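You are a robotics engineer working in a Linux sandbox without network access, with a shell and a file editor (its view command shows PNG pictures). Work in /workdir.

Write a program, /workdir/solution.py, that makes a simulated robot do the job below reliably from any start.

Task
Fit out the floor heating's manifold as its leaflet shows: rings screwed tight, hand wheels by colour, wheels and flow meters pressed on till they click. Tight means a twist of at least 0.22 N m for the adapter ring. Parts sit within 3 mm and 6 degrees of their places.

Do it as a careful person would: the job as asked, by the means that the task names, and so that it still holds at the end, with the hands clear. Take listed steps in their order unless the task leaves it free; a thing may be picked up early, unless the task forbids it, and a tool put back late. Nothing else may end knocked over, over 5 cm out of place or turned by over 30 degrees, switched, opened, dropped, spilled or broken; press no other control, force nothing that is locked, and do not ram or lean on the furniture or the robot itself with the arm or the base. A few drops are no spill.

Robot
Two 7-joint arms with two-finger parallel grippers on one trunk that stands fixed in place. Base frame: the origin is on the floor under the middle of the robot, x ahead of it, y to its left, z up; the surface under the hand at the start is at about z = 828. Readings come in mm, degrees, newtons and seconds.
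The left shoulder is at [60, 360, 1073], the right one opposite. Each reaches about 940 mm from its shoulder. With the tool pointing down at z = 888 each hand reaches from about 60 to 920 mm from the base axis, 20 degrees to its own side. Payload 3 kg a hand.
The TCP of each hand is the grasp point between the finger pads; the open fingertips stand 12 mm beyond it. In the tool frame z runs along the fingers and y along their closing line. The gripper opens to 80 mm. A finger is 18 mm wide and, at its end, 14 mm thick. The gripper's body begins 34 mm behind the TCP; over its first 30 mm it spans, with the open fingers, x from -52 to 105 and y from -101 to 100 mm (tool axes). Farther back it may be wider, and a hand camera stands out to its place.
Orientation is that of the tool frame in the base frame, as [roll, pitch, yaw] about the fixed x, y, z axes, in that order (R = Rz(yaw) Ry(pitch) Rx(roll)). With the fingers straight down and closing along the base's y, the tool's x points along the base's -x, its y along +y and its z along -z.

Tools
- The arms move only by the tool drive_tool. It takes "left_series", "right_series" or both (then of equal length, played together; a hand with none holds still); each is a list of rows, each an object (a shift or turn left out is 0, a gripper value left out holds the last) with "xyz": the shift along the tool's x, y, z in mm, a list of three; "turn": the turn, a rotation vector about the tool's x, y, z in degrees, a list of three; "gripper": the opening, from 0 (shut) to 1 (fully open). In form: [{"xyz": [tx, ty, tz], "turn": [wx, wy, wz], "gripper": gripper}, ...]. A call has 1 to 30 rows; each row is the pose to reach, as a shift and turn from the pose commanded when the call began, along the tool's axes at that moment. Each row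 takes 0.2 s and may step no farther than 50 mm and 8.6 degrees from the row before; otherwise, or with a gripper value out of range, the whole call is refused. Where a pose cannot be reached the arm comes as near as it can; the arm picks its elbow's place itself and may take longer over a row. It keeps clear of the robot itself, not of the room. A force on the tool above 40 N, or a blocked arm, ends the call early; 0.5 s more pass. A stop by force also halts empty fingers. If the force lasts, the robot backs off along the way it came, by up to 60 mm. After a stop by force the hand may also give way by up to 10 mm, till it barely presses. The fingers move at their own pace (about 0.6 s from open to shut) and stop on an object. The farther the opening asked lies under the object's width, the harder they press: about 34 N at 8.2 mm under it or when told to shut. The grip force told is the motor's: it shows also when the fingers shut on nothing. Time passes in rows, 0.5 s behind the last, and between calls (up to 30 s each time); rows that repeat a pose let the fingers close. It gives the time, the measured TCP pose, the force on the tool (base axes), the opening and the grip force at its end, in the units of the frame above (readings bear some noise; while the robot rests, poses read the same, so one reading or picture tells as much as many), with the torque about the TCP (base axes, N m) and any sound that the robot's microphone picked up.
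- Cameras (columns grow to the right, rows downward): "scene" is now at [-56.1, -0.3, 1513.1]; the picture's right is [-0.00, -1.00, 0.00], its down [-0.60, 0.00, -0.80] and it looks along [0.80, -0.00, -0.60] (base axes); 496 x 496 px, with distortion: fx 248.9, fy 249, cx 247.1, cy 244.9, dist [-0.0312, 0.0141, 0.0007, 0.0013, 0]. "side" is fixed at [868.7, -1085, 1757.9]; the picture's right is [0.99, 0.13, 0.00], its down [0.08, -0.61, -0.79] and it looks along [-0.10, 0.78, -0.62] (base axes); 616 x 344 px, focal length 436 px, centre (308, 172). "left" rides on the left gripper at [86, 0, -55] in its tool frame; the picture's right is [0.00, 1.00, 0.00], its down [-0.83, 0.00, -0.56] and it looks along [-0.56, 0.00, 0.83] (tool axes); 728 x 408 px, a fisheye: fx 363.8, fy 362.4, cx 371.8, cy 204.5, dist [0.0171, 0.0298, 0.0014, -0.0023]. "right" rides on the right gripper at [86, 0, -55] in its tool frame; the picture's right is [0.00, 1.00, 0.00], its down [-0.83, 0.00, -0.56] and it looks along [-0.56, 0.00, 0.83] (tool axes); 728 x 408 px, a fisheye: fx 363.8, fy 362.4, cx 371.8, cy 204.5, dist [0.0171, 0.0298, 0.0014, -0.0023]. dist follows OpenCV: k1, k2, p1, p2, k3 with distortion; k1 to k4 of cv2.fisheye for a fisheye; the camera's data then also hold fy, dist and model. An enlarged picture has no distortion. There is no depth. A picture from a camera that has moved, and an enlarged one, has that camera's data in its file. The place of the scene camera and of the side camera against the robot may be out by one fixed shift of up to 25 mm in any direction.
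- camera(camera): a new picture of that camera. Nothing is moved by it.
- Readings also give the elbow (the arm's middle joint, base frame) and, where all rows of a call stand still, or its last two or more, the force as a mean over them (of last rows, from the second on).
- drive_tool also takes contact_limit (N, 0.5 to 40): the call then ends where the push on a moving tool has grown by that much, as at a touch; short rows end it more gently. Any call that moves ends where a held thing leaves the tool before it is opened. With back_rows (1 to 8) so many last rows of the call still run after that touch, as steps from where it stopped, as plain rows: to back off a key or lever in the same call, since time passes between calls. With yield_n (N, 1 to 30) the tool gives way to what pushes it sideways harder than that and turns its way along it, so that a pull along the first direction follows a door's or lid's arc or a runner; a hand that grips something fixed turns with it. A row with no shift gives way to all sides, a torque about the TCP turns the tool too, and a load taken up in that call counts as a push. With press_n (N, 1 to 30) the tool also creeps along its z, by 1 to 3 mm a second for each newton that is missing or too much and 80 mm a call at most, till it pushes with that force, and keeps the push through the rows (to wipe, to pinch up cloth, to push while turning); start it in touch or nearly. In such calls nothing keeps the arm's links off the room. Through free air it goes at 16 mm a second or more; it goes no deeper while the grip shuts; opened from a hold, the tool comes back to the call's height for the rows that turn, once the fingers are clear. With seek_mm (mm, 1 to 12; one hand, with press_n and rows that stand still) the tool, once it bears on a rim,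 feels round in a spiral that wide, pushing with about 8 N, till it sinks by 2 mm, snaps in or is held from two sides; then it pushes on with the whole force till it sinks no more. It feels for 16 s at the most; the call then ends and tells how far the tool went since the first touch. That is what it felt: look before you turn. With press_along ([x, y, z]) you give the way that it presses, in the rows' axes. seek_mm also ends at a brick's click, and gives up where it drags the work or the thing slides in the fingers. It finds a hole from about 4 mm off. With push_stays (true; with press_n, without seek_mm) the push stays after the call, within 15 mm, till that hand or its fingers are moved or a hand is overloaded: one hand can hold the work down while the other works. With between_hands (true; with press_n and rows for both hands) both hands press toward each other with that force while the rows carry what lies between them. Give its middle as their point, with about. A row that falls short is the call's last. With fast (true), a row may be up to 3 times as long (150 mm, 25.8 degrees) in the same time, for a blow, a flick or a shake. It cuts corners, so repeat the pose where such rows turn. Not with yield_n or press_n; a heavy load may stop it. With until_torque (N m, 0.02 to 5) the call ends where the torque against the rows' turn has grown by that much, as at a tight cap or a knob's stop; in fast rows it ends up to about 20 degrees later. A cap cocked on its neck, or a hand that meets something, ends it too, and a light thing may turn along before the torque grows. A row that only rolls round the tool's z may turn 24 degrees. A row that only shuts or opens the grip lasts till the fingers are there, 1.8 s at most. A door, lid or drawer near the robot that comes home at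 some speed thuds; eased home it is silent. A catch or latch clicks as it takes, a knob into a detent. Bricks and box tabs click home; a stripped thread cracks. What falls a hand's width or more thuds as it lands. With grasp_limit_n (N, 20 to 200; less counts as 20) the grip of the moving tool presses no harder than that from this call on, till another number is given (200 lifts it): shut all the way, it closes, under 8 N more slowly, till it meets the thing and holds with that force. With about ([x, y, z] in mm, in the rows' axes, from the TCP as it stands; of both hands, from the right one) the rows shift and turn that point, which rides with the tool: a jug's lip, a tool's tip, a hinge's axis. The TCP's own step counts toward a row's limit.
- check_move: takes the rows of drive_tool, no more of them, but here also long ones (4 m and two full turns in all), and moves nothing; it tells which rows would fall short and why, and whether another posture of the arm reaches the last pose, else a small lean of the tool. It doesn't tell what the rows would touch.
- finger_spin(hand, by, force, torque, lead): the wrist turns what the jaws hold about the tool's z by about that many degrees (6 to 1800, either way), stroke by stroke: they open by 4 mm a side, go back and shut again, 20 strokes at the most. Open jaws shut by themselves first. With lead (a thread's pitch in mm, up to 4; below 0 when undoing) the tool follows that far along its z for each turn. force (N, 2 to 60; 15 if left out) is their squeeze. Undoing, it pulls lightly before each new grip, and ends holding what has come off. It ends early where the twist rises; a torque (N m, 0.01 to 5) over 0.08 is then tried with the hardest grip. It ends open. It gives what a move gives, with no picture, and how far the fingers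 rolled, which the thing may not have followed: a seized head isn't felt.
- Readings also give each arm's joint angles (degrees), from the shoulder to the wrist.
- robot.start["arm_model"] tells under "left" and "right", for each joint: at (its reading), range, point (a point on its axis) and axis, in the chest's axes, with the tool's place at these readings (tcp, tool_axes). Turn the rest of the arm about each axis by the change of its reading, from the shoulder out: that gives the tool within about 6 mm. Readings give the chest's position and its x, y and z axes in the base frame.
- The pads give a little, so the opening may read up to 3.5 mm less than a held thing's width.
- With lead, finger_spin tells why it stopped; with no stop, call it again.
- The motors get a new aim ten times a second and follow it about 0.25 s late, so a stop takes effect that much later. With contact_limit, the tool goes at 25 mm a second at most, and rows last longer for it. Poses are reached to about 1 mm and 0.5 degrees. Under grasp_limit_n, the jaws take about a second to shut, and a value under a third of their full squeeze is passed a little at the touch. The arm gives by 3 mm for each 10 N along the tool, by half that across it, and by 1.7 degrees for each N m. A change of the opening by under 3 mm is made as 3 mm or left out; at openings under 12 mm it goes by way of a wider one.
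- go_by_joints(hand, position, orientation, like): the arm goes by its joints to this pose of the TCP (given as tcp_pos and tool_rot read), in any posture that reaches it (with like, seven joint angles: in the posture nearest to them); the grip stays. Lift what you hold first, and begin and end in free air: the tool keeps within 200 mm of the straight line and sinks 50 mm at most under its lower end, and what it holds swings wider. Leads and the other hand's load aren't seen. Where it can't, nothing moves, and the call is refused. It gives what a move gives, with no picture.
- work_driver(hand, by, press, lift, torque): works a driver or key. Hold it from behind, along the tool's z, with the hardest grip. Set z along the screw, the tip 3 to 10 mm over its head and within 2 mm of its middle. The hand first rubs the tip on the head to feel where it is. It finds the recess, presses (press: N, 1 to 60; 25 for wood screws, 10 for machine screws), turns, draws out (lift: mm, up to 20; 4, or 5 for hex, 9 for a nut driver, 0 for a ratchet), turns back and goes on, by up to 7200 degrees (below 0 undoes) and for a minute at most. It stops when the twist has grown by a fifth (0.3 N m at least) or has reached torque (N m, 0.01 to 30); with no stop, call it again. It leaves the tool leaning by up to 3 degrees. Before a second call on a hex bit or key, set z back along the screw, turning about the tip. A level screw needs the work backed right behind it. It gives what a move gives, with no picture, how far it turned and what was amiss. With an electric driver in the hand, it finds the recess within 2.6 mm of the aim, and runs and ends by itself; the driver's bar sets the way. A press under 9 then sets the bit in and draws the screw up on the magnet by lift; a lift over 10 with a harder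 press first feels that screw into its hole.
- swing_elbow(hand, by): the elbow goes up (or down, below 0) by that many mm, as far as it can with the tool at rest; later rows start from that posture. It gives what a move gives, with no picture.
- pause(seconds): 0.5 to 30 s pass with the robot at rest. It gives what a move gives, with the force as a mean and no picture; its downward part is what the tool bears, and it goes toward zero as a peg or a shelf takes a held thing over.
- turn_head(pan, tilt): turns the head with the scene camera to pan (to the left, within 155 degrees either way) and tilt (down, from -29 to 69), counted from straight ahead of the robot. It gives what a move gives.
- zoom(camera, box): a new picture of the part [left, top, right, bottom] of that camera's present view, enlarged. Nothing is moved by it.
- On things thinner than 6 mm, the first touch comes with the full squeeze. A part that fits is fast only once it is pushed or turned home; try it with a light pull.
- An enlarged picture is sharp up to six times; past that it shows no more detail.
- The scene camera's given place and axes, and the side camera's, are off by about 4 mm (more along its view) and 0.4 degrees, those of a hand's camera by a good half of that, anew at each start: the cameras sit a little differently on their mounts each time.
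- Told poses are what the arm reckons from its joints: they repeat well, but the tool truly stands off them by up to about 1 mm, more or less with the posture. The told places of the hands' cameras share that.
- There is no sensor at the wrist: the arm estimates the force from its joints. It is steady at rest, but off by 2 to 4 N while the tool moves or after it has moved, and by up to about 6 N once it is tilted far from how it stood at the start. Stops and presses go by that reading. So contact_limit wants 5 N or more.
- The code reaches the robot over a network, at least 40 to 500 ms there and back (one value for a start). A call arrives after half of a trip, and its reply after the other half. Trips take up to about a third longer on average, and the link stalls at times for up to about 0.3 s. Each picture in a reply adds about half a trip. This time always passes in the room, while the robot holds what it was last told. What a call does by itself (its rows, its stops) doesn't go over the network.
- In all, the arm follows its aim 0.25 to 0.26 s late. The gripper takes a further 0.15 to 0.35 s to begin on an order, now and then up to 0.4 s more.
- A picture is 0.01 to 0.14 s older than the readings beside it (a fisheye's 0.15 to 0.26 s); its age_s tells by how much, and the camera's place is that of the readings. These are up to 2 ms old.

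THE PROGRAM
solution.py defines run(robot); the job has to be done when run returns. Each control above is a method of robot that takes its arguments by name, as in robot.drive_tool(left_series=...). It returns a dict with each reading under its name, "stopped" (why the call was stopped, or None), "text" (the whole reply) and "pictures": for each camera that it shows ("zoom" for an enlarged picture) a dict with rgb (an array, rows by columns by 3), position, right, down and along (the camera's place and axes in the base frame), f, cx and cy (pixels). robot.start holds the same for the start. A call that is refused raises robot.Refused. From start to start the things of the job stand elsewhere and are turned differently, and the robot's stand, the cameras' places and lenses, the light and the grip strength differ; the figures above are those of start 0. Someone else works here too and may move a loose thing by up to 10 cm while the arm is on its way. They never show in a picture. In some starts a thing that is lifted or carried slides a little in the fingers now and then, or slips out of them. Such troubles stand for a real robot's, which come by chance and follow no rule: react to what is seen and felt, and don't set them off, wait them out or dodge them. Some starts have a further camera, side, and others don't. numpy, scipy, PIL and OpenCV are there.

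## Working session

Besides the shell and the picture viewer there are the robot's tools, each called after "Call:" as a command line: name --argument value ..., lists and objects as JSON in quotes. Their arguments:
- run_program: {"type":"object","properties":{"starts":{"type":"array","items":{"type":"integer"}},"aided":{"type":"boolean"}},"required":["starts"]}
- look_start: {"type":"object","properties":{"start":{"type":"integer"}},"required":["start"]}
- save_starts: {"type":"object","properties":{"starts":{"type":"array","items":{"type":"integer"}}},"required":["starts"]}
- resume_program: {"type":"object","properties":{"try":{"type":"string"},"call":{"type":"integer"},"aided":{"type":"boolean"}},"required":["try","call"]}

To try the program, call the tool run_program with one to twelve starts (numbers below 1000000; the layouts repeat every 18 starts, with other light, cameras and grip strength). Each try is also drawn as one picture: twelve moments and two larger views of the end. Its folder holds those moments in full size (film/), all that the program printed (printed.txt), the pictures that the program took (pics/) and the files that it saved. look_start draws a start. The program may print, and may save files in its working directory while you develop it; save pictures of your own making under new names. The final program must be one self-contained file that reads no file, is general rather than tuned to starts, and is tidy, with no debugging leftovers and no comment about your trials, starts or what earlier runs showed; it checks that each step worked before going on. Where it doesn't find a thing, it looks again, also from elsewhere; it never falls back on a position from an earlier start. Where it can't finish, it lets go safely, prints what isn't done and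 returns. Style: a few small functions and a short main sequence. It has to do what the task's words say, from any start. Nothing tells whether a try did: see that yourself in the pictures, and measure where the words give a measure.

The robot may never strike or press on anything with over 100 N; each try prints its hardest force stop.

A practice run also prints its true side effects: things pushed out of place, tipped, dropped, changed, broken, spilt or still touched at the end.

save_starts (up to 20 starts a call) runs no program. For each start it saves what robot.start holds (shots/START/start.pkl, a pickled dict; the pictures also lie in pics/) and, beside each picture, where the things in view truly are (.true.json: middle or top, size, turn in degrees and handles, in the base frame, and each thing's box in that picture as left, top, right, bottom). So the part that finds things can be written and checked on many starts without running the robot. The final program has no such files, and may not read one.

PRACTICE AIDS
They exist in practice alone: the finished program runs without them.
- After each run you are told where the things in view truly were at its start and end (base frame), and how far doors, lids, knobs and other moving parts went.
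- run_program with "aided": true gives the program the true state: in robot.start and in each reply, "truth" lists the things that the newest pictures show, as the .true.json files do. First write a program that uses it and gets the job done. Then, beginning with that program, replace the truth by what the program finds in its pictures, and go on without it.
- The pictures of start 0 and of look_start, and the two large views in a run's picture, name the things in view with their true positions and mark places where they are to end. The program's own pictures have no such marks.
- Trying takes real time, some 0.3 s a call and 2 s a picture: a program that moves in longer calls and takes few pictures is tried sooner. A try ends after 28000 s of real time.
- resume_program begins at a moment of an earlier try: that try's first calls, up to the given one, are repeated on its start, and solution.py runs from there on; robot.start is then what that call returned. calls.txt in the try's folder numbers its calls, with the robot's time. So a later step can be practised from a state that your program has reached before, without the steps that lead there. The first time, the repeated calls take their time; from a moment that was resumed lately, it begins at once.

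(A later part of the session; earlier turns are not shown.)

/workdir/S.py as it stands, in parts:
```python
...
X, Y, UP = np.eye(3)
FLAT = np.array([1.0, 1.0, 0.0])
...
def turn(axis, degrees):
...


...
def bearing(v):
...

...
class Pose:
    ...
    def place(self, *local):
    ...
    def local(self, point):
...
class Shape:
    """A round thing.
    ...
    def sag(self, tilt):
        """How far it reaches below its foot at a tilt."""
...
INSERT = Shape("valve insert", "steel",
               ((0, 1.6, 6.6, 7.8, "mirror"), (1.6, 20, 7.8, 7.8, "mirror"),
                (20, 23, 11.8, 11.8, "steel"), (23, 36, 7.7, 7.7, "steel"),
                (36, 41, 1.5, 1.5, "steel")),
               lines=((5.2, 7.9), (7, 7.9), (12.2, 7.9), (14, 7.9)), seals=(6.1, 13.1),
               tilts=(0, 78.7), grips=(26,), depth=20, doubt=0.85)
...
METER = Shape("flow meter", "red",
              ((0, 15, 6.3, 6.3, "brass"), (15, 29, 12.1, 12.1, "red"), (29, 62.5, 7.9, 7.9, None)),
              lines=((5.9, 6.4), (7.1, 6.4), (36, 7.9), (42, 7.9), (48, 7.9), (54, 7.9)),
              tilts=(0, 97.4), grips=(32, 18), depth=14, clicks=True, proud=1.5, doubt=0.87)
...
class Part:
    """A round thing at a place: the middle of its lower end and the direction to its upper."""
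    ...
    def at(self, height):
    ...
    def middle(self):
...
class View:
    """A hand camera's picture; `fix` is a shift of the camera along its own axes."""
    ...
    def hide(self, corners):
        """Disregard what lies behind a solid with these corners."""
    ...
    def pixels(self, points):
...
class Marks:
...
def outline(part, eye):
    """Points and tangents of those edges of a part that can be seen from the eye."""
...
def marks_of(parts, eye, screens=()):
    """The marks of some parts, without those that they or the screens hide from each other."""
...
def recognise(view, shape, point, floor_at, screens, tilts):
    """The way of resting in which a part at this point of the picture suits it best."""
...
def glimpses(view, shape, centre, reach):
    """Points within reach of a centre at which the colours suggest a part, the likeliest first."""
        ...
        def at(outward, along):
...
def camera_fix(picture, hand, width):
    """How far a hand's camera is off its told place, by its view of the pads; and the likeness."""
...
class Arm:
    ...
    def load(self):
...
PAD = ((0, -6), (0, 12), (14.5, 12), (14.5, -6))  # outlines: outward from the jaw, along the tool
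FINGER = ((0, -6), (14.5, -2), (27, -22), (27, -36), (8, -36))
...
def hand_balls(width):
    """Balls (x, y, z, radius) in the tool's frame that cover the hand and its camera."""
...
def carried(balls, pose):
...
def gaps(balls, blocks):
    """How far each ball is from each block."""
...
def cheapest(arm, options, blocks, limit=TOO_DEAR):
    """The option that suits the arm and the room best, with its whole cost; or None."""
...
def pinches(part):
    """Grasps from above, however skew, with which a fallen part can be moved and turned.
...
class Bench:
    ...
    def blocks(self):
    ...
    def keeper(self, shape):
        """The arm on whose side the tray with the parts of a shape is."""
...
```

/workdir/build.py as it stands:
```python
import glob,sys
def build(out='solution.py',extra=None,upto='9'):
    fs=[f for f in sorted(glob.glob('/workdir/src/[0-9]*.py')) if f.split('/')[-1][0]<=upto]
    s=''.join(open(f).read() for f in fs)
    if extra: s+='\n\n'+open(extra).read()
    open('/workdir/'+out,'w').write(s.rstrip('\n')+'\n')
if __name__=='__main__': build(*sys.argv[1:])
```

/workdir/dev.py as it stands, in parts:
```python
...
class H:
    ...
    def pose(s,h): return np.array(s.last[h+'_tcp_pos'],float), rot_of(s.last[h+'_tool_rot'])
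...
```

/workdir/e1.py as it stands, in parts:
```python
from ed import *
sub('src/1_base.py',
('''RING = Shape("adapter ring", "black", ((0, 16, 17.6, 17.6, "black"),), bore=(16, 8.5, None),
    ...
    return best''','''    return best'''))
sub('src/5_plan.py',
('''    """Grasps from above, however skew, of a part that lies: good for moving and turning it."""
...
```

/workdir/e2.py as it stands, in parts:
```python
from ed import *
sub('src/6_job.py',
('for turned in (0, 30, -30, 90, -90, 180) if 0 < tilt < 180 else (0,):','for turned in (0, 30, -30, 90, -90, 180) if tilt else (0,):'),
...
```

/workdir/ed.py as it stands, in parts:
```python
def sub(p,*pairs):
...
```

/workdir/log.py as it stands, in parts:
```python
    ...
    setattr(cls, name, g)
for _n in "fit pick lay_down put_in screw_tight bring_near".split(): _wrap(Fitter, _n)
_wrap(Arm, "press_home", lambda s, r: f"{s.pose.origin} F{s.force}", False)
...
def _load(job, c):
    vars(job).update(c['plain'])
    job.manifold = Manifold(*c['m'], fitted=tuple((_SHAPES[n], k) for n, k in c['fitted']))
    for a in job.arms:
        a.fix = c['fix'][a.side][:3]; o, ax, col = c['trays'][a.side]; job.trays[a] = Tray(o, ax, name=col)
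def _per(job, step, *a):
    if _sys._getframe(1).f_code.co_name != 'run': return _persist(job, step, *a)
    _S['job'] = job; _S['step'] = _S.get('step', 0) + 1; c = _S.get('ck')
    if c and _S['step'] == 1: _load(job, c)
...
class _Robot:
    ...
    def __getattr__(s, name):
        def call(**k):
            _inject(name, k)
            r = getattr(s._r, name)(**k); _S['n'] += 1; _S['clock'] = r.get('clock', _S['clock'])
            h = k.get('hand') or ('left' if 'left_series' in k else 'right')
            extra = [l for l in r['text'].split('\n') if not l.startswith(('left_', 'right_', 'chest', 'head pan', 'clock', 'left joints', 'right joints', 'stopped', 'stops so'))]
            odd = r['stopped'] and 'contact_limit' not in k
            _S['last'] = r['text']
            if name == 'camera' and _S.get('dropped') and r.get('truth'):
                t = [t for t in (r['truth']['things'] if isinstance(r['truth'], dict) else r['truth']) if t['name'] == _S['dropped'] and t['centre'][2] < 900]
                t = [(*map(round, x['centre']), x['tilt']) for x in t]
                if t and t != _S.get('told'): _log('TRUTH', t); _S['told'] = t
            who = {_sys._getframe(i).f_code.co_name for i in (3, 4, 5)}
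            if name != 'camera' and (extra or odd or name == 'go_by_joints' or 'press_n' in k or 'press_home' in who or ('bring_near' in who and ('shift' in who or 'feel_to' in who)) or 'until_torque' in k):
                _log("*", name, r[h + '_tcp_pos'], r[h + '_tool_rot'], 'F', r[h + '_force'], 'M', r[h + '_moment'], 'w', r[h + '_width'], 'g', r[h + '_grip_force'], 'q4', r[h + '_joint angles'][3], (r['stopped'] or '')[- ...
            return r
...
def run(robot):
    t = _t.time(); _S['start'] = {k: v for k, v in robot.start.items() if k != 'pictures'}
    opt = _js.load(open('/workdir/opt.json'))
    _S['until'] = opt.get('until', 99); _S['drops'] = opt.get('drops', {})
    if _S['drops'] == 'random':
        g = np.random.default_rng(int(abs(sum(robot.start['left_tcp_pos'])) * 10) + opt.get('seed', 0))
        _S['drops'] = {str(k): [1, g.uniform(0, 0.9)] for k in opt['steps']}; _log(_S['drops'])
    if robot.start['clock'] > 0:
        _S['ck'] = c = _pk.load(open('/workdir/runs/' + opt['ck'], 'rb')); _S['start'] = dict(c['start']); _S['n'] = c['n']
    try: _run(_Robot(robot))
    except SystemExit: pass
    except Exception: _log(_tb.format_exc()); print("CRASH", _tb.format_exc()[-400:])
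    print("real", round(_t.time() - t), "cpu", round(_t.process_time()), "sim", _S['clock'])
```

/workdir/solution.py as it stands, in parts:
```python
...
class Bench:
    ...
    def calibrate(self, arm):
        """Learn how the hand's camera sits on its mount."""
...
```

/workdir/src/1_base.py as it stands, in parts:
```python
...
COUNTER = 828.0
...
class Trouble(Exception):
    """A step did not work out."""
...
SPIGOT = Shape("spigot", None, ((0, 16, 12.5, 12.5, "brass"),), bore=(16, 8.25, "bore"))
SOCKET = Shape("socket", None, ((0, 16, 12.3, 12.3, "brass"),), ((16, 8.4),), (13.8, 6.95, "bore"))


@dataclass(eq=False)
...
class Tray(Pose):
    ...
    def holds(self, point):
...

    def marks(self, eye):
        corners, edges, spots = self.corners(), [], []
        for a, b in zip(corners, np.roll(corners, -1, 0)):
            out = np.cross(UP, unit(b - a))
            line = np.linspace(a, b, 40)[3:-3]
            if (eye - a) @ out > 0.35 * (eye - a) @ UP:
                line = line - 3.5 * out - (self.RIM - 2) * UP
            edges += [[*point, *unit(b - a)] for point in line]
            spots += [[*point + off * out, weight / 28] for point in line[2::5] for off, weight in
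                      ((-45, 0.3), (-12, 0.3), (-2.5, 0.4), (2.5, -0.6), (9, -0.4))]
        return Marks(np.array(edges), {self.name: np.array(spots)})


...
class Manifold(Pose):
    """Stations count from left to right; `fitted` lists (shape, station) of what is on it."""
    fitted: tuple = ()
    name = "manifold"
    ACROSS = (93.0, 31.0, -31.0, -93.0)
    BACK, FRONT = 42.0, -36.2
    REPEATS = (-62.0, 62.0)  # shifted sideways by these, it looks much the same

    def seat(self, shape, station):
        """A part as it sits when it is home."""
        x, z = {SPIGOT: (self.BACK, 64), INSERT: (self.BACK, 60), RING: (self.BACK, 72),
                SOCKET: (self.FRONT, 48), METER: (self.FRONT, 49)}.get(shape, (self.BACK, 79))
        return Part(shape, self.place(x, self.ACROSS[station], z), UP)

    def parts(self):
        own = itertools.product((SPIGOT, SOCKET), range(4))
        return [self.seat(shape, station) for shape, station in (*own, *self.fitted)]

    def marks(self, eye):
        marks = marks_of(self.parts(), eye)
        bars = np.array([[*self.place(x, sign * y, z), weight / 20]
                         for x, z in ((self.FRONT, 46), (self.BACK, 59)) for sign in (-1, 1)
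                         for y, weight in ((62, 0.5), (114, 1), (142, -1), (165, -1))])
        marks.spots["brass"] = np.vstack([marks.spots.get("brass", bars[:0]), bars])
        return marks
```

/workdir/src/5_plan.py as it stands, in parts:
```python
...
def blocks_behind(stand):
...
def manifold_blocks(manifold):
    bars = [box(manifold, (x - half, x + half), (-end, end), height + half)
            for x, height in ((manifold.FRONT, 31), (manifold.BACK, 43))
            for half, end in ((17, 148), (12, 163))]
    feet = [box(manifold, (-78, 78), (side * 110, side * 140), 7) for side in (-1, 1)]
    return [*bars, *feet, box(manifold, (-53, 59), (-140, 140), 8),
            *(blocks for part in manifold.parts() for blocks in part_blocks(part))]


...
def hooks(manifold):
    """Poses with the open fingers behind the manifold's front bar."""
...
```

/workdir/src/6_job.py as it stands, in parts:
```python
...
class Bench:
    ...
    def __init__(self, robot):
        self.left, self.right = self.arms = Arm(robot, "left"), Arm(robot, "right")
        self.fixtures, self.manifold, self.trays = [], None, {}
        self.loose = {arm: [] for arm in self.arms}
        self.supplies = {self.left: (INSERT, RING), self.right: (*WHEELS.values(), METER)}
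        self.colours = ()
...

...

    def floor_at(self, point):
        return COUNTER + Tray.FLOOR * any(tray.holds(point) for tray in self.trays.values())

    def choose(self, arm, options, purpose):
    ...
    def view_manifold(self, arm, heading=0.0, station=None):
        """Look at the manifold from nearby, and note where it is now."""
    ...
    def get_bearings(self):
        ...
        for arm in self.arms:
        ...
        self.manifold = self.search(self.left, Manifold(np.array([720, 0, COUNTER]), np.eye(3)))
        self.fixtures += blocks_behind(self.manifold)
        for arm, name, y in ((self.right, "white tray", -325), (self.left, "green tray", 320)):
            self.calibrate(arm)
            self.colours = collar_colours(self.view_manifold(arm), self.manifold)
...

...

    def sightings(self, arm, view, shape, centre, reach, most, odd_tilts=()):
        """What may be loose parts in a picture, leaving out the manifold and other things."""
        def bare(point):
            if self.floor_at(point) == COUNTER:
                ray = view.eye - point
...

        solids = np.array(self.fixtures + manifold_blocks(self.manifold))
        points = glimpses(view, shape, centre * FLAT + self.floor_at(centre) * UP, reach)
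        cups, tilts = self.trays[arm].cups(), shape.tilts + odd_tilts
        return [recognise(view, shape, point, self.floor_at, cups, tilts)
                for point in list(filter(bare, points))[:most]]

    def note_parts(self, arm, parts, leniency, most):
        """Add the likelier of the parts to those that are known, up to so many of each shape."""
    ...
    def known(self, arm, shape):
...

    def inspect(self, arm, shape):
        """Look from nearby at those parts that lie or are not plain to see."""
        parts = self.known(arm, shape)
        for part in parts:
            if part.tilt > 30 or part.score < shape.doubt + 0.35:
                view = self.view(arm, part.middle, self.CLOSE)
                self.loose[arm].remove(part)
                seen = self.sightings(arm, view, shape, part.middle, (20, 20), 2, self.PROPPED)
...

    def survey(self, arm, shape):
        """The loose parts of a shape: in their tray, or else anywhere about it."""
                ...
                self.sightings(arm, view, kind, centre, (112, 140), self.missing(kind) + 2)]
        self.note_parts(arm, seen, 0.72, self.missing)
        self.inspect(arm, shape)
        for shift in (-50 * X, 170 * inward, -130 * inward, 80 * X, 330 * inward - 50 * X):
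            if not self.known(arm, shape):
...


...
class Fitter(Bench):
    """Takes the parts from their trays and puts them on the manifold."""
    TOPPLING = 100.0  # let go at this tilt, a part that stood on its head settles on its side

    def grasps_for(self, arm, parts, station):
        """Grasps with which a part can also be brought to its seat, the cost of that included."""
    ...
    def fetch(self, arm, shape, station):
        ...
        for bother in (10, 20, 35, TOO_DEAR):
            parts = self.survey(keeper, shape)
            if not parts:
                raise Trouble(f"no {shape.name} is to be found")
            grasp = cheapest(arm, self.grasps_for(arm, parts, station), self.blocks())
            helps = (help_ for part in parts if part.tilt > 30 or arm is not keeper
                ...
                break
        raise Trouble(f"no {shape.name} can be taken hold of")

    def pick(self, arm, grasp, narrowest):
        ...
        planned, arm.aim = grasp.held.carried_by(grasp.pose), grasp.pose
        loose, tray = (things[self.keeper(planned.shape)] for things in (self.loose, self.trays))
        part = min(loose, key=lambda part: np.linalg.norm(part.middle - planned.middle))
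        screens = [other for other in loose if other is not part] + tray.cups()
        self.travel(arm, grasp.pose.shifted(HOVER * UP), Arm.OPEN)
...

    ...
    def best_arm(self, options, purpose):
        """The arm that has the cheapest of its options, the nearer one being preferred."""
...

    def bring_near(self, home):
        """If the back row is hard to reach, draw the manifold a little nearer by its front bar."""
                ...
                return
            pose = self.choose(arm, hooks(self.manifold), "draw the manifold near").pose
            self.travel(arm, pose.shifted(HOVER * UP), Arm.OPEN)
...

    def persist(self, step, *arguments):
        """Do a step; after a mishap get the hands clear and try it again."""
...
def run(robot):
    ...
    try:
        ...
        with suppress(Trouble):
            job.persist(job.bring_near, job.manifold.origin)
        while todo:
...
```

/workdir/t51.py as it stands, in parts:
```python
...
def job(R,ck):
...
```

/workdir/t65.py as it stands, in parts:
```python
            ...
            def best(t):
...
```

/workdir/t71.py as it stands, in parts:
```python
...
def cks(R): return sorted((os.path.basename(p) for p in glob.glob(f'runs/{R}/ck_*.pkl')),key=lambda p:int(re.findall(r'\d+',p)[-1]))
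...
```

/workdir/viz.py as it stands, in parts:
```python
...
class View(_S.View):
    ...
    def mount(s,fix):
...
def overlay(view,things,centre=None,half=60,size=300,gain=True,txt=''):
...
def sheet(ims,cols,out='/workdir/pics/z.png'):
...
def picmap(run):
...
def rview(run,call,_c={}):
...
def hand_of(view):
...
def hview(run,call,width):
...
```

```bash
cd /workdir && cat t51.py | head -40; grep -h "done step 1$" -B0 runs/044_*/log.txt | wc -l; for r in runs/044_*; do echo -n "$r "; grep -c "draw the manifold" $r/log.txt; done; ls runs/040_start105/ck_* runs/041_*/ck_2?.pkl | head -40 | tr '\n' ' '
```

```text
from t31 import *
def job(R,ck):
    c=pickle.load(open(f'runs/{R}/{ck}','rb'))
    r=Fake(); r.start=c['start']; j=Fitter(r); vars(j).update(c['plain']); SH={s.name:s for s in (INSERT,RING,METER,*WHEELS.values())}
    j.manifold=Manifold(*c['m'],fitted=tuple((SH[n],k) for n,k in c['fitted']))
    for a in j.arms: o,ax,col=c['trays'][a.side]; j.trays[a]=Tray(o,ax,name=col)
    return j
if __name__=='__main__':
  R='036_start70'; j=job(R,'ck_157.pkl'); T=j.trays[j.left]; true=np.array([787,245,840.])
  taken=np.array(j.fixtures+manifold_blocks(j.manifold))
  for k in (177,179,181,183,185,187,189,191,193,195,318,320):
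    v,h=hview(R,k,80); c=v.eye+v.axes[2]*(836-v.eye[2])/v.axes[2][2]
    F=find_parts(v,INSERT,true,(130,170),j.floor_at,T.cups(),12,INSERT.tilts)
    s=''
    for i,p in enumerate(F):
        los=gaps(np.linspace([*p.middle,4],[*v.eye,4],30),taken).min(); e=np.linalg.norm(p.middle-true)
        s+=f" {'*' if e<15 else ''}{p.score:.2f}{'x' if los<0 else ''}"+(f'(e{e:.0f} t{p.tilt:.0f} b{bearing(p.axis):.0f})' if e<15 else '')
    print(k,v.eye.round(),s)
23
runs/044_start200 3
runs/044_start201 0
runs/044_start202 0
runs/044_start203 0
runs/044_start204 0
runs/044_start205 0
runs/044_start206 3
runs/044_start207 0
runs/044_start208 0
runs/044_start209 0
runs/044_start210 3
runs/044_start211 0
runs/040_start105/ck_103.pkl runs/040_start105/ck_134.pkl runs/040_start105/ck_202.pkl runs/040_start105/ck_231.pkl runs/040_start105/ck_257.pkl runs/040_start105/ck_28.pkl runs/040_start105/ck_286.pkl runs/040_start105/ck_314.pkl runs/040_start105/ck_357.pkl runs/040_start105/ck_401.pkl runs/040_start105/ck_443.pkl runs/040_start105/ck_486.pkl runs/040_start105/ck_520.pkl runs/040_start105/ck_555.pkl runs/040_start105/ck_57.pkl runs/040_start105/ck_589.pkl runs/040_start105/ck_626.pkl runs/040_start105/ck_667.pkl runs/040_start105/ck_749.pkl runs/040_start105/ck_818.pkl runs/040_start105/ck_871.pkl runs/041_start108016/ck_28.pkl runs/041_start126012/ck_28.pkl runs/041_start144009/ck_28.pkl runs/041_start162004/ck_28.pkl runs/041_start180017/ck_28.pkl runs/041_start18007/ck_28.pkl runs/041_start198010/ck_28.pkl runs/041_start216015/ck_28.pkl runs/041_start36013/ck_28.pkl runs/041_start54002/ck_28.pkl runs/041_start72008/ck_28.pkl runs/041_start90014/ck_28.pkl 
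```

```bash
cd /workdir && cat > t75.py <<'EOF'
from t71 import *
R=sys.argv[1]; side=sys.argv[2]
shape,tilt=(INSERT,78.7) if side=='L' else (METER,97.4)
j=job(R,cks(R)[3 if side=='L' else 18]); arm=j.keeper(shape); M0=j.manifold; s=1 if side=='L' else -1
print(M0.origin,M0.local(j.trays[arm].origin))
g=np.random.default_rng(0)
for y in (150,160,170,180):
    row=''
    for x in range(-85,96,15):
        n=0
        for b in (0,60,120):
            ax=turn(UP,b+180*g.integers(2))@turn(Y,tilt)@UP; pt=M0.place(x,s*y,0)
            p=Part(shape,pt-shape.height/2*ax*FLAT+shape.sag(tilt)*UP,ax)
            j.loose[arm]=[p]
            n+= cheapest(arm,pinches(p),j.blocks()) is not None
        row+=f' {n}  '
    print(y,row,flush=True)
print('   ',' '.join(f'{x:3d}' for x in range(-85,96,15)))
EOF
(time timeout 560 python3 t75.py 040_start105 L) > o1.txt 2>&1 & (time timeout 560 python3 t75.py 040_start105 R) > o2.txt 2>&1; wait; cat o1.txt o2.txt
```

```text
[694.17 -82.36 828.  ] [ 35.16 322.31   0.  ]
150  3   3   2   3   0   0   3   2   2   0   1   3   3  
160  3   3   3   3   3   3   2   2   3   3   1   2   1  
170  3   3   3   3   3   3   3   3   3   3   2   1   0  

real	9m20.010s
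user	7m23.055s
sys	1m51.320s
[691.24 -80.1  828.  ] [   4.62 -318.97    0.  ]
150  3   3   3   3   3   2   1   2   3   1   1   1   1  

real	9m20.007s
user	7m11.858s
sys	2m2.273s
```

```bash
cd /workdir && cat > t76.py <<'EOF'
from t71 import *
R='040_start105'
j=job(R,cks(R)[3]); arm=j.left; M0=j.manifold
run='048_start231'; m=picmap(run); true=np.array([731,72,840.])
def vw(c):
    v=View(load(m[c])); h=hand_of(v); 
    for sign,o in itertools.product((-1,1),(PAD,FINGER)):
        v.hide(np.array([h.place(x,sign*(40+y),z) for x in (-9.5,9.5) for y,z in o]))
    v.mount(camera_fix(v.picture,h,80)[0]); return v
ims=[]; best=None
for c in (135,137,139,149,158,172,201,222,255,180):
    v=vw(c)
    pts=glimpses(v,INSERT,true*FLAT+828*UP,(40,40))
    ps=[recognise(v,INSERT,p,j.floor_at,[],INSERT.tilts) for p in pts[:3]]
    print(c,[(p.middle.round(),round(p.tilt),round(bearing(p.axis)),round(p.score,2)) for p in ps])
    p=min(ps,key=lambda p:np.linalg.norm(p.middle-true)); ims.append(overlay(v,[p],true,45,300,txt=str(c)))
    if np.linalg.norm(p.middle-true)<6 and (best is None or p.score>best.score): best=p
sheet(ims,5)
print(M0.local(best.foot),M0.local(best.at(41)))
j.loose[arm]=[best]
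t=time.time(); o=cheapest(arm,pinches(best),j.blocks()); print(time.time()-t)
if o: print(o.cost,M0.local(o.pose.origin),o.pose.heading,o.pose.lean,o.pose.axes[:,2],o.span,o.slack,o.held.foot,o.held.axis, gaps(carried(hand_balls(o.opening),o.pose),j.blocks()).min(0).round(1).tolist())
pickle.dump((best.foot,best.axis),open('p231.pkl','wb'))
EOF
python3 t76.py
```

```text
135 [(array([740.,  39., 848.]), 0, 0, np.float64(0.75)), (array([732.,  71., 840.]), 79, -143, np.float64(0.88))]
137 [(array([732.,  70., 840.]), 79, -143, np.float64(0.87))]
139 [(array([747.,  42., 848.]), 0, 0, np.float64(0.56)), (array([732.,  71., 840.]), 79, -139, np.float64(0.83))]
149 [(array([728.,  33., 848.]), 0, 0, np.float64(0.57)), (array([692.,  41., 840.]), 79, 34, np.float64(0.66)), (array([755.,  60., 848.]), 0, 0, np.float64(0.74))]
158 [(array([736.,  42., 848.]), 0, 0, np.float64(0.75)), (array([731.,  73., 840.]), 79, -138, np.float64(0.77))]
172 [(array([729.,  39., 848.]), 0, 0, np.float64(0.69)), (array([689.,  39., 840.]), 79, 170, np.float64(0.66)), (array([757.,  61., 848.]), 0, 0, np.float64(0.42))]
201 [(array([734.,  33., 848.]), 0, 0, np.float64(0.65)), (array([689.,  44., 840.]), 79, 169, np.float64(0.69)), (array([756.,  60., 848.]), 0, 0, np.float64(0.48))]
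222 [(array([743.,  29., 848.]), 0, 0, np.float64(0.75)), (array([732.,  72., 840.]), 79, -143, np.float64(1.07))]
255 [(array([731.,  46., 848.]), 0, 0, np.float64(0.69)), (array([731.,  73., 840.]), 79, -141, np.float64(1.11))]
180 [(array([771.,  63., 848.]), 0, 0, np.float64(1.03))]
[ 61.16 165.15   7.65] [ 28.78 141.31  15.69]
3.8605306148529053
```

View /workdir/pics/z.png

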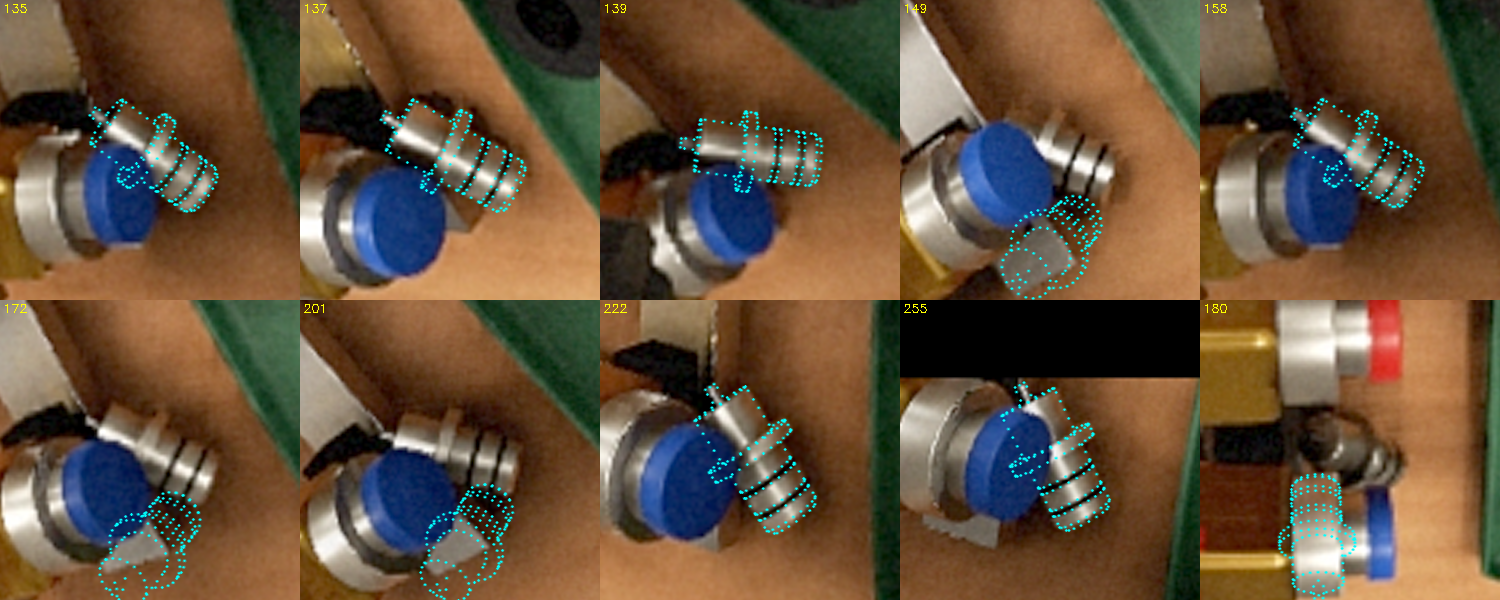

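```bash
cd /workdir && cat > t77.py <<'EOF'
from t71 import *
R='040_start105'
j=job(R,cks(R)[3]); arm=j.left; M0=j.manifold
run='048_start231'; m=picmap(run)
END=Shape("end",None,((0,18,16.5,16.5,None),(18,33,12,12,None)))
def ends(M): return [Part(END,M.place(x,s*130,z),s*M.axes[:,1]) for x,z in ((M.FRONT,31),(M.BACK,43)) for s in (-1,1)]
def vw(m,c):
    v=View(load(m[c])); h=hand_of(v); 
    for sign,o in itertools.product((-1,1),(PAD,FINGER)):
        v.hide(np.array([h.place(x,sign*(40+y),z) for x in (-9.5,9.5) for y,z in o]))
    v.mount(camera_fix(v.picture,h,80)[0]); return v
if __name__=='__main__':
  ims=[]
  for c in (135,143,180,255):
    v=vw(m,c); ims.append(overlay(v,ends(M0),M0.place(5,145,30),75,390,txt=str(c)))
  m2=picmap(R); j=job(R,cks(R)[14]); M1=j.manifold; n=0
  for c in sorted(m2):
    if 500<c<800:
        v=rview(R,c); P=M1.place(5,-145,30); u=v.pixels(P)
        if 100<u[0]<628 and 60<u[1]<280 and np.linalg.norm(P-v.eye)<330 and n<4 and c%3==0:
            ims.append(overlay(v,ends(M1),P,75,390,txt=str(c))); n+=1
  sheet(ims,4)
EOF
python3 t77.py
```

```text
(no output)
```

View /workdir/pics/z.png

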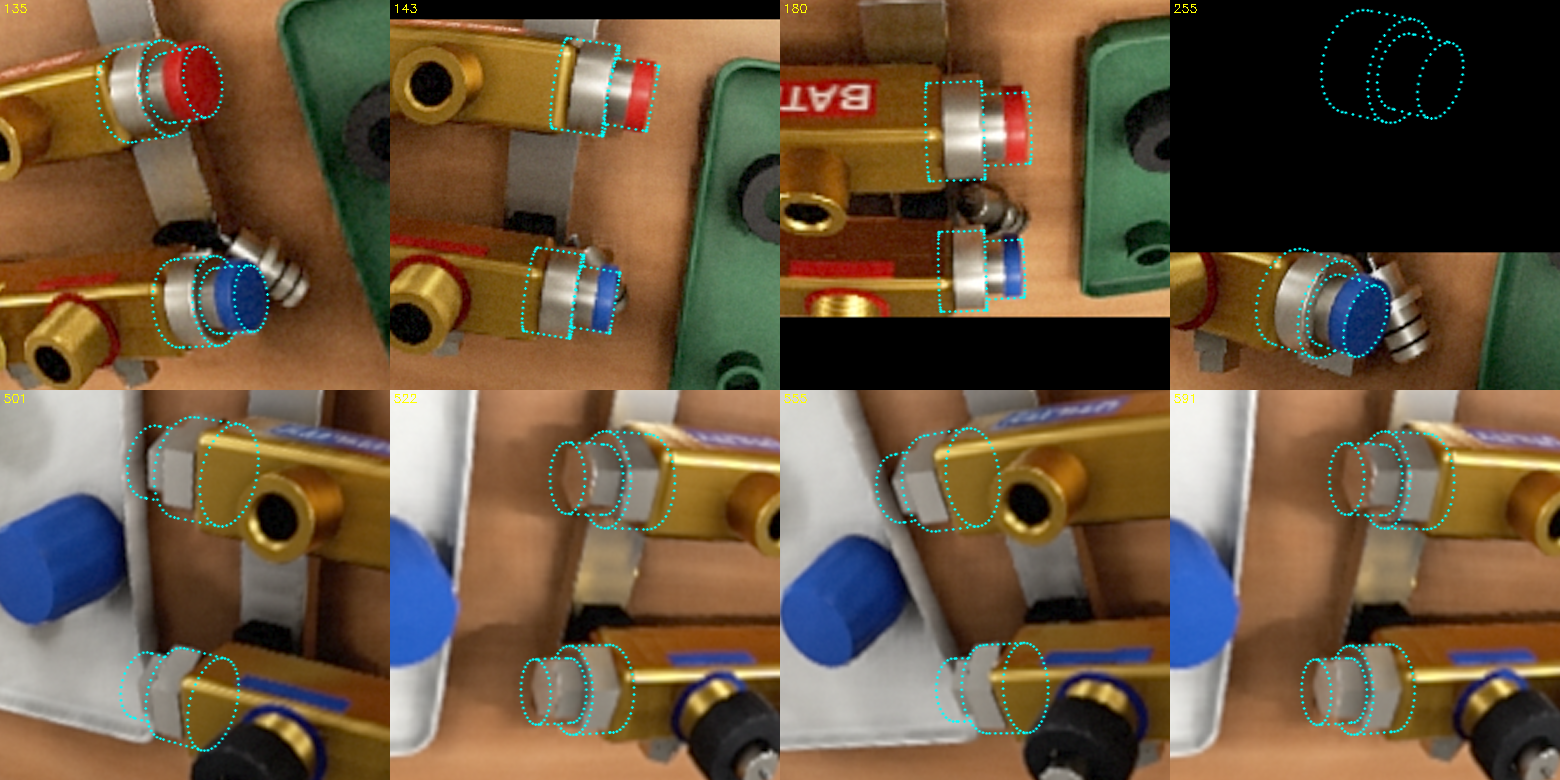

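```bash
cd /workdir && cat ed.py && cat > e13.py <<'EOF'
from ed import *
sub('src/1_base.py','''SOCKET = Shape("socket", None, ((0, 16, 12.3, 12.3, "brass"),), ((16, 8.4),), (13.8, 6.95, "bore"))
''','''SOCKET = Shape("socket", None, ((0, 16, 12.3, 12.3, "brass"),), ((16, 8.4),), (13.8, 6.95, "bore"))
BAR_END = Shape("end of a bar", None, ((0, 18, 16.5, 16.5, None), (18, 33, 12, 12, None)))
''')
sub('src/1_base.py','''    BACK, FRONT = 42.0, -36.2
''','''    BACK, FRONT = 42.0, -36.2
    BARS = ((FRONT, 31.0), (BACK, 43.0))  # how far back and how high their middles are
''')
sub('src/1_base.py','''    def marks(self, eye):
        marks = marks_of(self.parts(), eye)
''','''    def ends(self):
        return [Part(BAR_END, self.place(x, side * 130, z), side * self.axes[:, 1])
                for x, z in self.BARS for side in (-1, 1)]

    def marks(self, eye):
        marks = marks_of(self.parts(), eye)
''')
sub('src/5_plan.py','''            for x, height in ((manifold.FRONT, 31), (manifold.BACK, 43))
            for half, end in ((17, 148), (12, 163))]''','''            for x, height in manifold.BARS for half, end in ((17, 148), (12, 163))]''')
sub('src/6_job.py','''        solids = np.array(self.fixtures + manifold_blocks(self.manifold))
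        points = glimpses(view, shape, centre * FLAT + self.floor_at(centre) * UP, reach)
        cups, tilts = self.trays[arm].cups(), shape.tilts + odd_tilts
        return [recognise(view, shape, point, self.floor_at, cups, tilts)
''','''        solids = np.array(self.fixtures + manifold_blocks(self.manifold))
        for end in self.manifold.ends():
            view.hide(outline(end, view.eye)[:, :3])
        points = glimpses(view, shape, centre * FLAT + self.floor_at(centre) * UP, reach)
        return [recognise(view, shape, point, self.floor_at, self.screens(arm), tilts)
''')
sub('src/6_job.py','''    def sightings(self, arm, view, shape, centre, reach, most, odd_tilts=()):''','''    def screens(self, arm):
        """The fixed things that may hide some of a loose part."""
        return self.trays[arm].cups() + self.manifold.ends()

    def sightings(self, arm, view, shape, centre, reach, most, odd_tilts=()):''')
sub('src/6_job.py','''        points = glimpses(view, shape, centre * FLAT + self.floor_at(centre) * UP, reach)
''','''        points = glimpses(view, shape, centre * FLAT + self.floor_at(centre) * UP, reach)
        tilts = shape.tilts + odd_tilts
''')
sub('src/6_job.py','''    def inspect(self, arm, shape):
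        """Look from nearby at those parts that lie or are not plain to see."""
        parts = self.known(arm, shape)
        for part in parts:
            if part.tilt > 30 or part.score < shape.doubt + 0.35:
                view = self.view(arm, part.middle, self.CLOSE)
''','''    def inspect(self, arm, shape, eye):
        """Look from nearby at those parts that lie or are not plain to see.

        One that is out of its tray is looked at from the side from which the eye has seen it.
        """
        parts = self.known(arm, shape)
        for part in parts:
            if part.tilt > 30 or part.score < shape.doubt + 0.35:
                heading = 0 if self.in_tray(part.middle) else bearing(part.middle - eye)
                view = self.view(arm, part.middle, self.CLOSE, heading)
''')
sub('src/6_job.py','''        self.note_parts(arm, seen, 0.72, self.missing)
        self.inspect(arm, shape)''','''        self.note_parts(arm, seen, 0.72, self.missing)
        self.inspect(arm, shape, view.eye)''')
sub('src/6_job.py','''                    self.inspect(arm, shape)
''','''                    self.inspect(arm, shape, view.eye)
''')
sub('src/6_job.py','''    def floor_at(self, point):
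        return COUNTER + Tray.FLOOR * any(tray.holds(point) for tray in self.trays.values())
''','''    def in_tray(self, point):
        return any(tray.holds(point) for tray in self.trays.values())

    def floor_at(self, point):
        return COUNTER + Tray.FLOOR * self.in_tray(point)
''')
sub('src/6_job.py','''            if self.floor_at(point) == COUNTER:''','''            if not self.in_tray(point):''')
sub('src/6_job.py','''        loose, tray = (things[self.keeper(planned.shape)] for things in (self.loose, self.trays))
''','''        keeper = self.keeper(planned.shape)
        loose = self.loose[keeper]
''')
sub('src/6_job.py','''if other is not part] + tray.cups()''','''if other is not part] + self.screens(keeper)''')
sub('src/6_job.py','''            parts = self.survey(keeper, shape)
            if not parts:
                raise Trouble(f"no {shape.name} is to be found")
''','''            parts = self.survey(keeper, shape) or self.survey(keeper, shape)
''')
sub('src/6_job.py','''        raise Trouble(f"no {shape.name} can be taken hold of")
''','''        if not any(self.in_tray(part.middle) for part in parts):
            self.draw_manifold()  # this uncovers what has rolled under a bar
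        raise Trouble(f"no {shape.name} can be {'taken hold of' if parts else 'found'}")
''')
between_=None
s=open('src/6_job.py').read()
a=s.index('    def bring_near(self, home):'); b=s.index('            pose = self.choose(arm, hooks(self.manifold)')
s=s[:a]+'''    def bring_near(self):
        """Draw the manifold nearer if its back row is hard to reach."""
        if any(np.linalg.norm((spigot.foot - arm.chain.shoulder) * FLAT) > 890
               for spigot in self.manifold.parts()[:4] for arm in self.arms):
            self.draw_manifold()

    def draw_manifold(self):
        """Pull the manifold by its front bar, till it is a little way from where it was found."""
        arm = self.best_arm(lambda _: hooks(self.manifold), "draw the manifold near")
        for tries_left in reversed(range(8)):
            self.view_manifold(arm)
            back = -self.manifold.axes[:, 0]
            pull = self.DRAW - np.linalg.norm(self.manifold.origin - self.home)
            if pull < 5 or not tries_left:
                return
'''+s[b:]
s=s.replace('job.persist(job.bring_near, job.manifold.origin)','job.persist(job.bring_near)')
s=s.replace('''settles on its side
''','''settles on its side
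    DRAW = 42.0  # the manifold is moved no farther than this
''',1)
s=s.replace('''        self.fixtures += blocks_behind(self.manifold)
''','''        self.fixtures += blocks_behind(self.manifold)
        self.home = self.manifold.origin
''',1)
s=s.replace("self.fixtures, self.manifold, self.trays = [], None, {}","self.fixtures, self.manifold, self.home, self.trays = [], None, None, {}")
open('src/6_job.py','w').write(s)
EOF
python3 e13.py && diff -r src src_bak_048 | head -170
```

```text
def sub(p,*pairs):
    p='/workdir/'+p; s=open(p).read()
    for a,b in pairs:
        assert s.count(a)==1,(p,s.count(a),a)
        s=s.replace(a,b)
    open(p,'w').write(s)
def between(p,a,b,new):
    p='/workdir/'+p; s=open(p).read(); i=s.index(a); j=s.index(b,i) if b else len(s)
    open(p,'w').write(s[:i]+new+s[j:])Traceback (most recent call last):
  File "/workdir/e13.py", line 2, in <module>
    sub('src/1_base.py','''SOCKET = Shape("socket", None, ((0, 16, 12.3, 12.3, "brass"),), ((16, 8.4),), (13.8, 6.95, "bore"))
    ~~~^^^^^^^^^^^^^^^^^^^^^^^^^^^^^^^^^^^^^^^^^^^^^^^^^^^^^^^^^^^^^^^^^^^^^^^^^^^^^^^^^^^^^^^^^^^^^^^^^^^^^^^^^^^^^^^^^^^^^^^
    ''','''SOCKET = Shape("socket", None, ((0, 16, 12.3, 12.3, "brass"),), ((16, 8.4),), (13.8, 6.95, "bore"))
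    ^^^^^^^^^^^^^^^^^^^^^^^^^^^^^^^^^^^^^^^^^^^^^^^^^^^^^^^^^^^^^^^^^^^^^^^^^^^^^^^^^^^^^^^^^^^^^^^^^^^^^^^^^^
    BAR_END = Shape("end of a bar", None, ((0, 18, 16.5, 16.5, None), (18, 33, 12, 12, None)))
    ^^^^^^^^^^^^^^^^^^^^^^^^^^^^^^^^^^^^^^^^^^^^^^^^^^^^^^^^^^^^^^^^^^^^^^^^^^^^^^^^^^^^^^^^^^
    ''')
    ^^^^
  File "/workdir/ed.py", line 3, in sub
    for a,b in pairs:
        ^^^
ValueError: too many values to unpack (expected 2)
```

```bash
cd /workdir && sed -i '1s/.*/import ed\ndef sub(p,a,b): ed.sub(p,(a,b))/' e13.py && python3 e13.py && diff -r src_bak_048 src | head -190; python3 build.py S.py && cat lint.py | head -20
```

```text
diff -r src_bak_048/1_base.py src/1_base.py
169a170
> BAR_END = Shape("end of a bar", None, ((0, 18, 16.5, 16.5, None), (18, 33, 12, 12, None)))
240a242
>     BARS = ((FRONT, 31.0), (BACK, 43.0))  # how far back and how high their middles are
251a254,257
> 
>     def ends(self):
>         return [Part(BAR_END, self.place(x, side * 130, z), side * self.axes[:, 1])
>                 for x, z in self.BARS for side in (-1, 1)]
diff -r src_bak_048/5_plan.py src/5_plan.py
76,77c76
<             for x, height in ((manifold.FRONT, 31), (manifold.BACK, 43))
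<             for half, end in ((17, 148), (12, 163))]
---
>             for x, height in manifold.BARS for half, end in ((17, 148), (12, 163))]
diff -r src_bak_048/6_job.py src/6_job.py
12c12
<         self.fixtures, self.manifold, self.trays = [], None, {}
---
>         self.fixtures, self.manifold, self.home, self.trays = [], None, None, {}
29a30,32
>     def in_tray(self, point):
>         return any(tray.holds(point) for tray in self.trays.values())
> 
31c34
<         return COUNTER + Tray.FLOOR * any(tray.holds(point) for tray in self.trays.values())
---
>         return COUNTER + Tray.FLOOR * self.in_tray(point)
112a116
>         self.home = self.manifold.origin
125a130,133
>     def screens(self, arm):
>         """The fixed things that may hide some of a loose part."""
>         return self.trays[arm].cups() + self.manifold.ends()
> 
129c137
<             if self.floor_at(point) == COUNTER:
---
>             if not self.in_tray(point):
134a143,144
>         for end in self.manifold.ends():
>             view.hide(outline(end, view.eye)[:, :3])
136,137c146,147
<         cups, tilts = self.trays[arm].cups(), shape.tilts + odd_tilts
<         return [recognise(view, shape, point, self.floor_at, cups, tilts)
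---
>         tilts = shape.tilts + odd_tilts
>         return [recognise(view, shape, point, self.floor_at, self.screens(arm), tilts)
152,153c162,166
<     def inspect(self, arm, shape):
<         """Look from nearby at those parts that lie or are not plain to see."""
---
>     def inspect(self, arm, shape, eye):
>         """Look from nearby at those parts that lie or are not plain to see.
> 
>         One that is out of its tray is looked at from the side from which the eye has seen it.
>         """
157c170,171
<                 view = self.view(arm, part.middle, self.CLOSE)
---
>                 heading = 0 if self.in_tray(part.middle) else bearing(part.middle - eye)
>                 view = self.view(arm, part.middle, self.CLOSE, heading)
169c183
<         self.inspect(arm, shape)
---
>         self.inspect(arm, shape, view.eye)
177c191
<                     self.inspect(arm, shape)
---
>                     self.inspect(arm, shape, view.eye)
185a200
>     DRAW = 42.0  # the manifold is moved no farther than this
203,205c218
<             parts = self.survey(keeper, shape)
<             if not parts:
<                 raise Trouble(f"no {shape.name} is to be found")
---
>             parts = self.survey(keeper, shape) or self.survey(keeper, shape)
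218c231,233
<         raise Trouble(f"no {shape.name} can be taken hold of")
---
>         if not any(self.in_tray(part.middle) for part in parts):
>             self.draw_manifold()  # this uncovers what has rolled under a bar
>         raise Trouble(f"no {shape.name} can be {'taken hold of' if parts else 'found'}")
223c238,239
<         loose, tray = (things[self.keeper(planned.shape)] for things in (self.loose, self.trays))
---
>         keeper = self.keeper(planned.shape)
>         loose = self.loose[keeper]
225c241
<         screens = [other for other in loose if other is not part] + tray.cups()
---
>         screens = [other for other in loose if other is not part] + self.screens(keeper)
369,371c385,387
<     def bring_near(self, home):
<         """If the back row is hard to reach, draw the manifold a little nearer by its front bar."""
<         if all(np.linalg.norm((spigot.foot - arm.chain.shoulder) * FLAT) < 890
---
>     def bring_near(self):
>         """Draw the manifold nearer if its back row is hard to reach."""
>         if any(np.linalg.norm((spigot.foot - arm.chain.shoulder) * FLAT) > 890
373c389,392
<             return
---
>             self.draw_manifold()
> 
>     def draw_manifold(self):
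>         """Pull the manifold by its front bar, till it is a little way from where it was found."""
377c396,397
<             back, pull = -self.manifold.axes[:, 0], 42 - np.linalg.norm(self.manifold.origin - home)
---
>             back = -self.manifold.axes[:, 0]
>             pull = self.DRAW - np.linalg.norm(self.manifold.origin - self.home)
429c449
<             job.persist(job.bring_near, job.manifold.origin)
---
>             job.persist(job.bring_near)
import ast,re,collections
src=open('/workdir/clean.py').read(); t=ast.parse(src)
words=collections.Counter()
for n in ast.walk(t):
    if isinstance(n,ast.Name) and isinstance(n.ctx,ast.Load): words[n.id]+=1
    if isinstance(n,ast.Attribute) and isinstance(n.ctx,ast.Load): words[n.attr]+=1
    if isinstance(n,ast.Constant) and isinstance(n.value,str): words[n.value]+=1
defs=[]
for n in ast.walk(t):
    if isinstance(n,(ast.FunctionDef,ast.ClassDef)): defs.append(n.name)
    if isinstance(n,ast.Name) and isinstance(n.ctx,ast.Store): defs.append(n.id)
    if isinstance(n,ast.Attribute) and isinstance(n.ctx,ast.Store): defs.append(n.attr)
    if isinstance(n,ast.alias): defs.append(n.asname or n.name)
    if isinstance(n,ast.arg): defs.append(n.arg)
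print('unused',sorted({d for d in defs if not words[d]}), 'Lost', words['Lost'])
for f in ast.walk(t):
    if isinstance(f,ast.FunctionDef):
        st={n.id for n in ast.walk(f) if isinstance(n,ast.Name) and isinstance(n.ctx,ast.Store)}|{a.arg for a in f.args.args}
        ld={n.id for n in ast.walk(f) if isinstance(n,ast.Name) and isinstance(n.ctx,ast.Load)}
        u=st-ld-{'_','self'}
```

```bash
cd /workdir && python3 - <<'EOF'
import ed
ed.sub('log.py',('''        a.fix = c['fix'][a.side][:3]; o, ax, col = c['trays'][a.side]; job.trays[a] = Tray(o, ax, name=col)
''','''        a.fix = c['fix'][a.side][:3]; o, ax, col = c['trays'][a.side]; job.trays[a] = Tray(o, ax, name=col)
    if job.home is None: job.home = job.manifold.origin
    for side in _S.get('recal', ()): job.calibrate(getattr(job, side))
'''),('''_S['until'] = opt.get('until', 99);''','''_S['until'] = opt.get('until', 99); _S['recal'] = opt.get('recal', ());'''),
('"fit pick lay_down put_in screw_tight bring_near"','"fit pick lay_down put_in screw_tight bring_near draw_manifold"'),
("('bring_near' in who and","('draw_manifold' in who and"))
EOF
python3 - <<'EOF'
import pickle
c=pickle.load(open('/workdir/runs/040_start105/ck_134.pkl','rb')); print(c['step'],c['fitted'],c['plain'].keys())
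EOF
cat > t78.py <<'EOF'
from t71 import *
R='036_start70'; j=job(R,'ck_157.pkl'); true=np.array([787,245,840.]); m=picmap(R)
for k in (177,179,181,183,185,187,189,191,193,195,200,206):
    v,h=hview(R,k,80)
    F=j.sightings(j.left,v,INSERT,true,(130,170),4)
    s=''
    for i,p in enumerate(F):
        e=np.linalg.norm(p.middle-true)
        s+=f" {'*' if e<15 else ''}{p.score:.2f}"+(f'(e{e:.0f} t{p.tilt:.0f} b{bearing(p.axis):.0f})' if e<15 else '')
    print(k,(v.eye-true).round(),s)
EOF
python3 t78.py; echo '{"ck":"040_start105/ck_134.pkl","until":6,"recal":["left","right"]}' > opt.json; python3 build.py solution.py log.py
```

```text
5 [('valve insert', 3), ('valve insert', 2), ('valve insert', 1)] dict_keys(['fixtures', 'colours', 'chance'])
177 [-151.  158.  265.]  *0.64(e1 t79 b152)
179 [-190.  103.  265.]  *0.63(e1 t79 b149)
181 [-151.  -13.  265.]  *0.66(e1 t79 b153) 0.46
183 [-197.  -28.  175.]  *1.04(e2 t79 b151)
185 [-151.  287.  264.] 
187 [-201.  354.  176.] 
189 [-58. 211. 265.]  0.37 *0.76(e1 t79 b152) 0.43 0.44
191 [-197.  -29.  167.]  *0.95(e1 t79 b152)
193 [-201. -173.  266.]  *0.69(e10 t0 b0) 0.44 0.44
195 [-228. -269.  176.]  0.71 0.28
200 [-107.   -1.  166.]  *1.15(e0 t79 b150) 0.60 0.46 0.42
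206 [-120.    2.  174.]  *1.11(e1 t79 b151) 0.52 0.40 0.41
```

Call:
resume_program --try "048_start231" --call 131

```text
start 231: the program ran to its end; ended at 507 s after 143 calls; force stops 0; side effects: none; picture: runs/049_start231/film.png
truly, at the start (base frame, mm): heating manifold middle [694.0, -83.0, 868.0], turned -87.0 degrees; valve insert middle [716.0, 350.0, 852.0], turned 66.0 degrees; valve insert middle [737.0, 125.0, 852.0], turned 68.0 degrees; valve insert middle [727.0, 226.0, 852.0], turned -92.0 degrees; valve insert middle [799.0, 250.0, 852.0], turned 14.0 degrees; adapter ring middle [654.0, 330.0, 840.0], turned -83.0 degrees; red hand wheel middle [648.0, -312.0, 852.0], turned -84.0 degrees; flow meter middle [762.0, -440.0, 863.0], turned -84.0 degrees; adapter ring middle [662.0, 267.0, 840.0], turned -83.0 degrees; yellow hand wheel middle [732.0, -382.0, 852.0], turned -92.0 degrees; flow meter middle [775.0, -506.0, 844.0], turned -174.0 degrees; adapter ring middle [651.0, 201.0, 840.0], turned -17.0 degrees; green hand wheel middle [656.0, -385.0, 852.0], turned -84.0 degrees; flow meter middle [635.0, -434.0, 844.0], turned 113.0 degrees; adapter ring middle [679.0, 140.0, 840.0], turned -83.0 degrees; blue hand wheel middle [713.0, -300.0, 852.0], turned 162.0 degrees
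truly, at the end (base frame, mm): heating manifold middle [656.0, -85.0, 868.0], turned -87.0 degrees; valve insert middle [696.0, -53.0, 908.0], turned 9.0 degrees; valve insert middle [694.0, 10.0, 908.0], turned -25.0 degrees; valve insert middle [702.0, -176.0, 908.0], turned -116.0 degrees; valve insert middle [699.0, -114.0, 908.0], turned -15.0 degrees; adapter ring middle [654.0, 330.0, 840.0], turned -83.0 degrees; red hand wheel middle [648.0, -312.0, 852.0], turned -84.0 degrees; flow meter middle [762.0, -440.0, 863.0], turned -84.0 degrees; adapter ring middle [662.0, 267.0, 840.0], turned -83.0 degrees; yellow hand wheel middle [732.0, -382.0, 852.0], turned -92.0 degrees; flow meter middle [775.0, -506.0, 844.0], turned -174.0 degrees; adapter ring middle [651.0, 201.0, 840.0], turned -17.0 degrees; green hand wheel middle [656.0, -385.0, 852.0], turned -84.0 degrees; flow meter middle [635.0, -434.0, 844.0], turned 113.0 degrees; adapter ring middle [679.0, 140.0, 840.0], turned -83.0 degrees; blue hand wheel middle [713.0, -300.0, 852.0], turned 162.0 degrees
TROUBLE 218 fetch no valve insert can be found
Mishap: no valve insert can be found.
real 414 cpu 41 sim 506.8
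```

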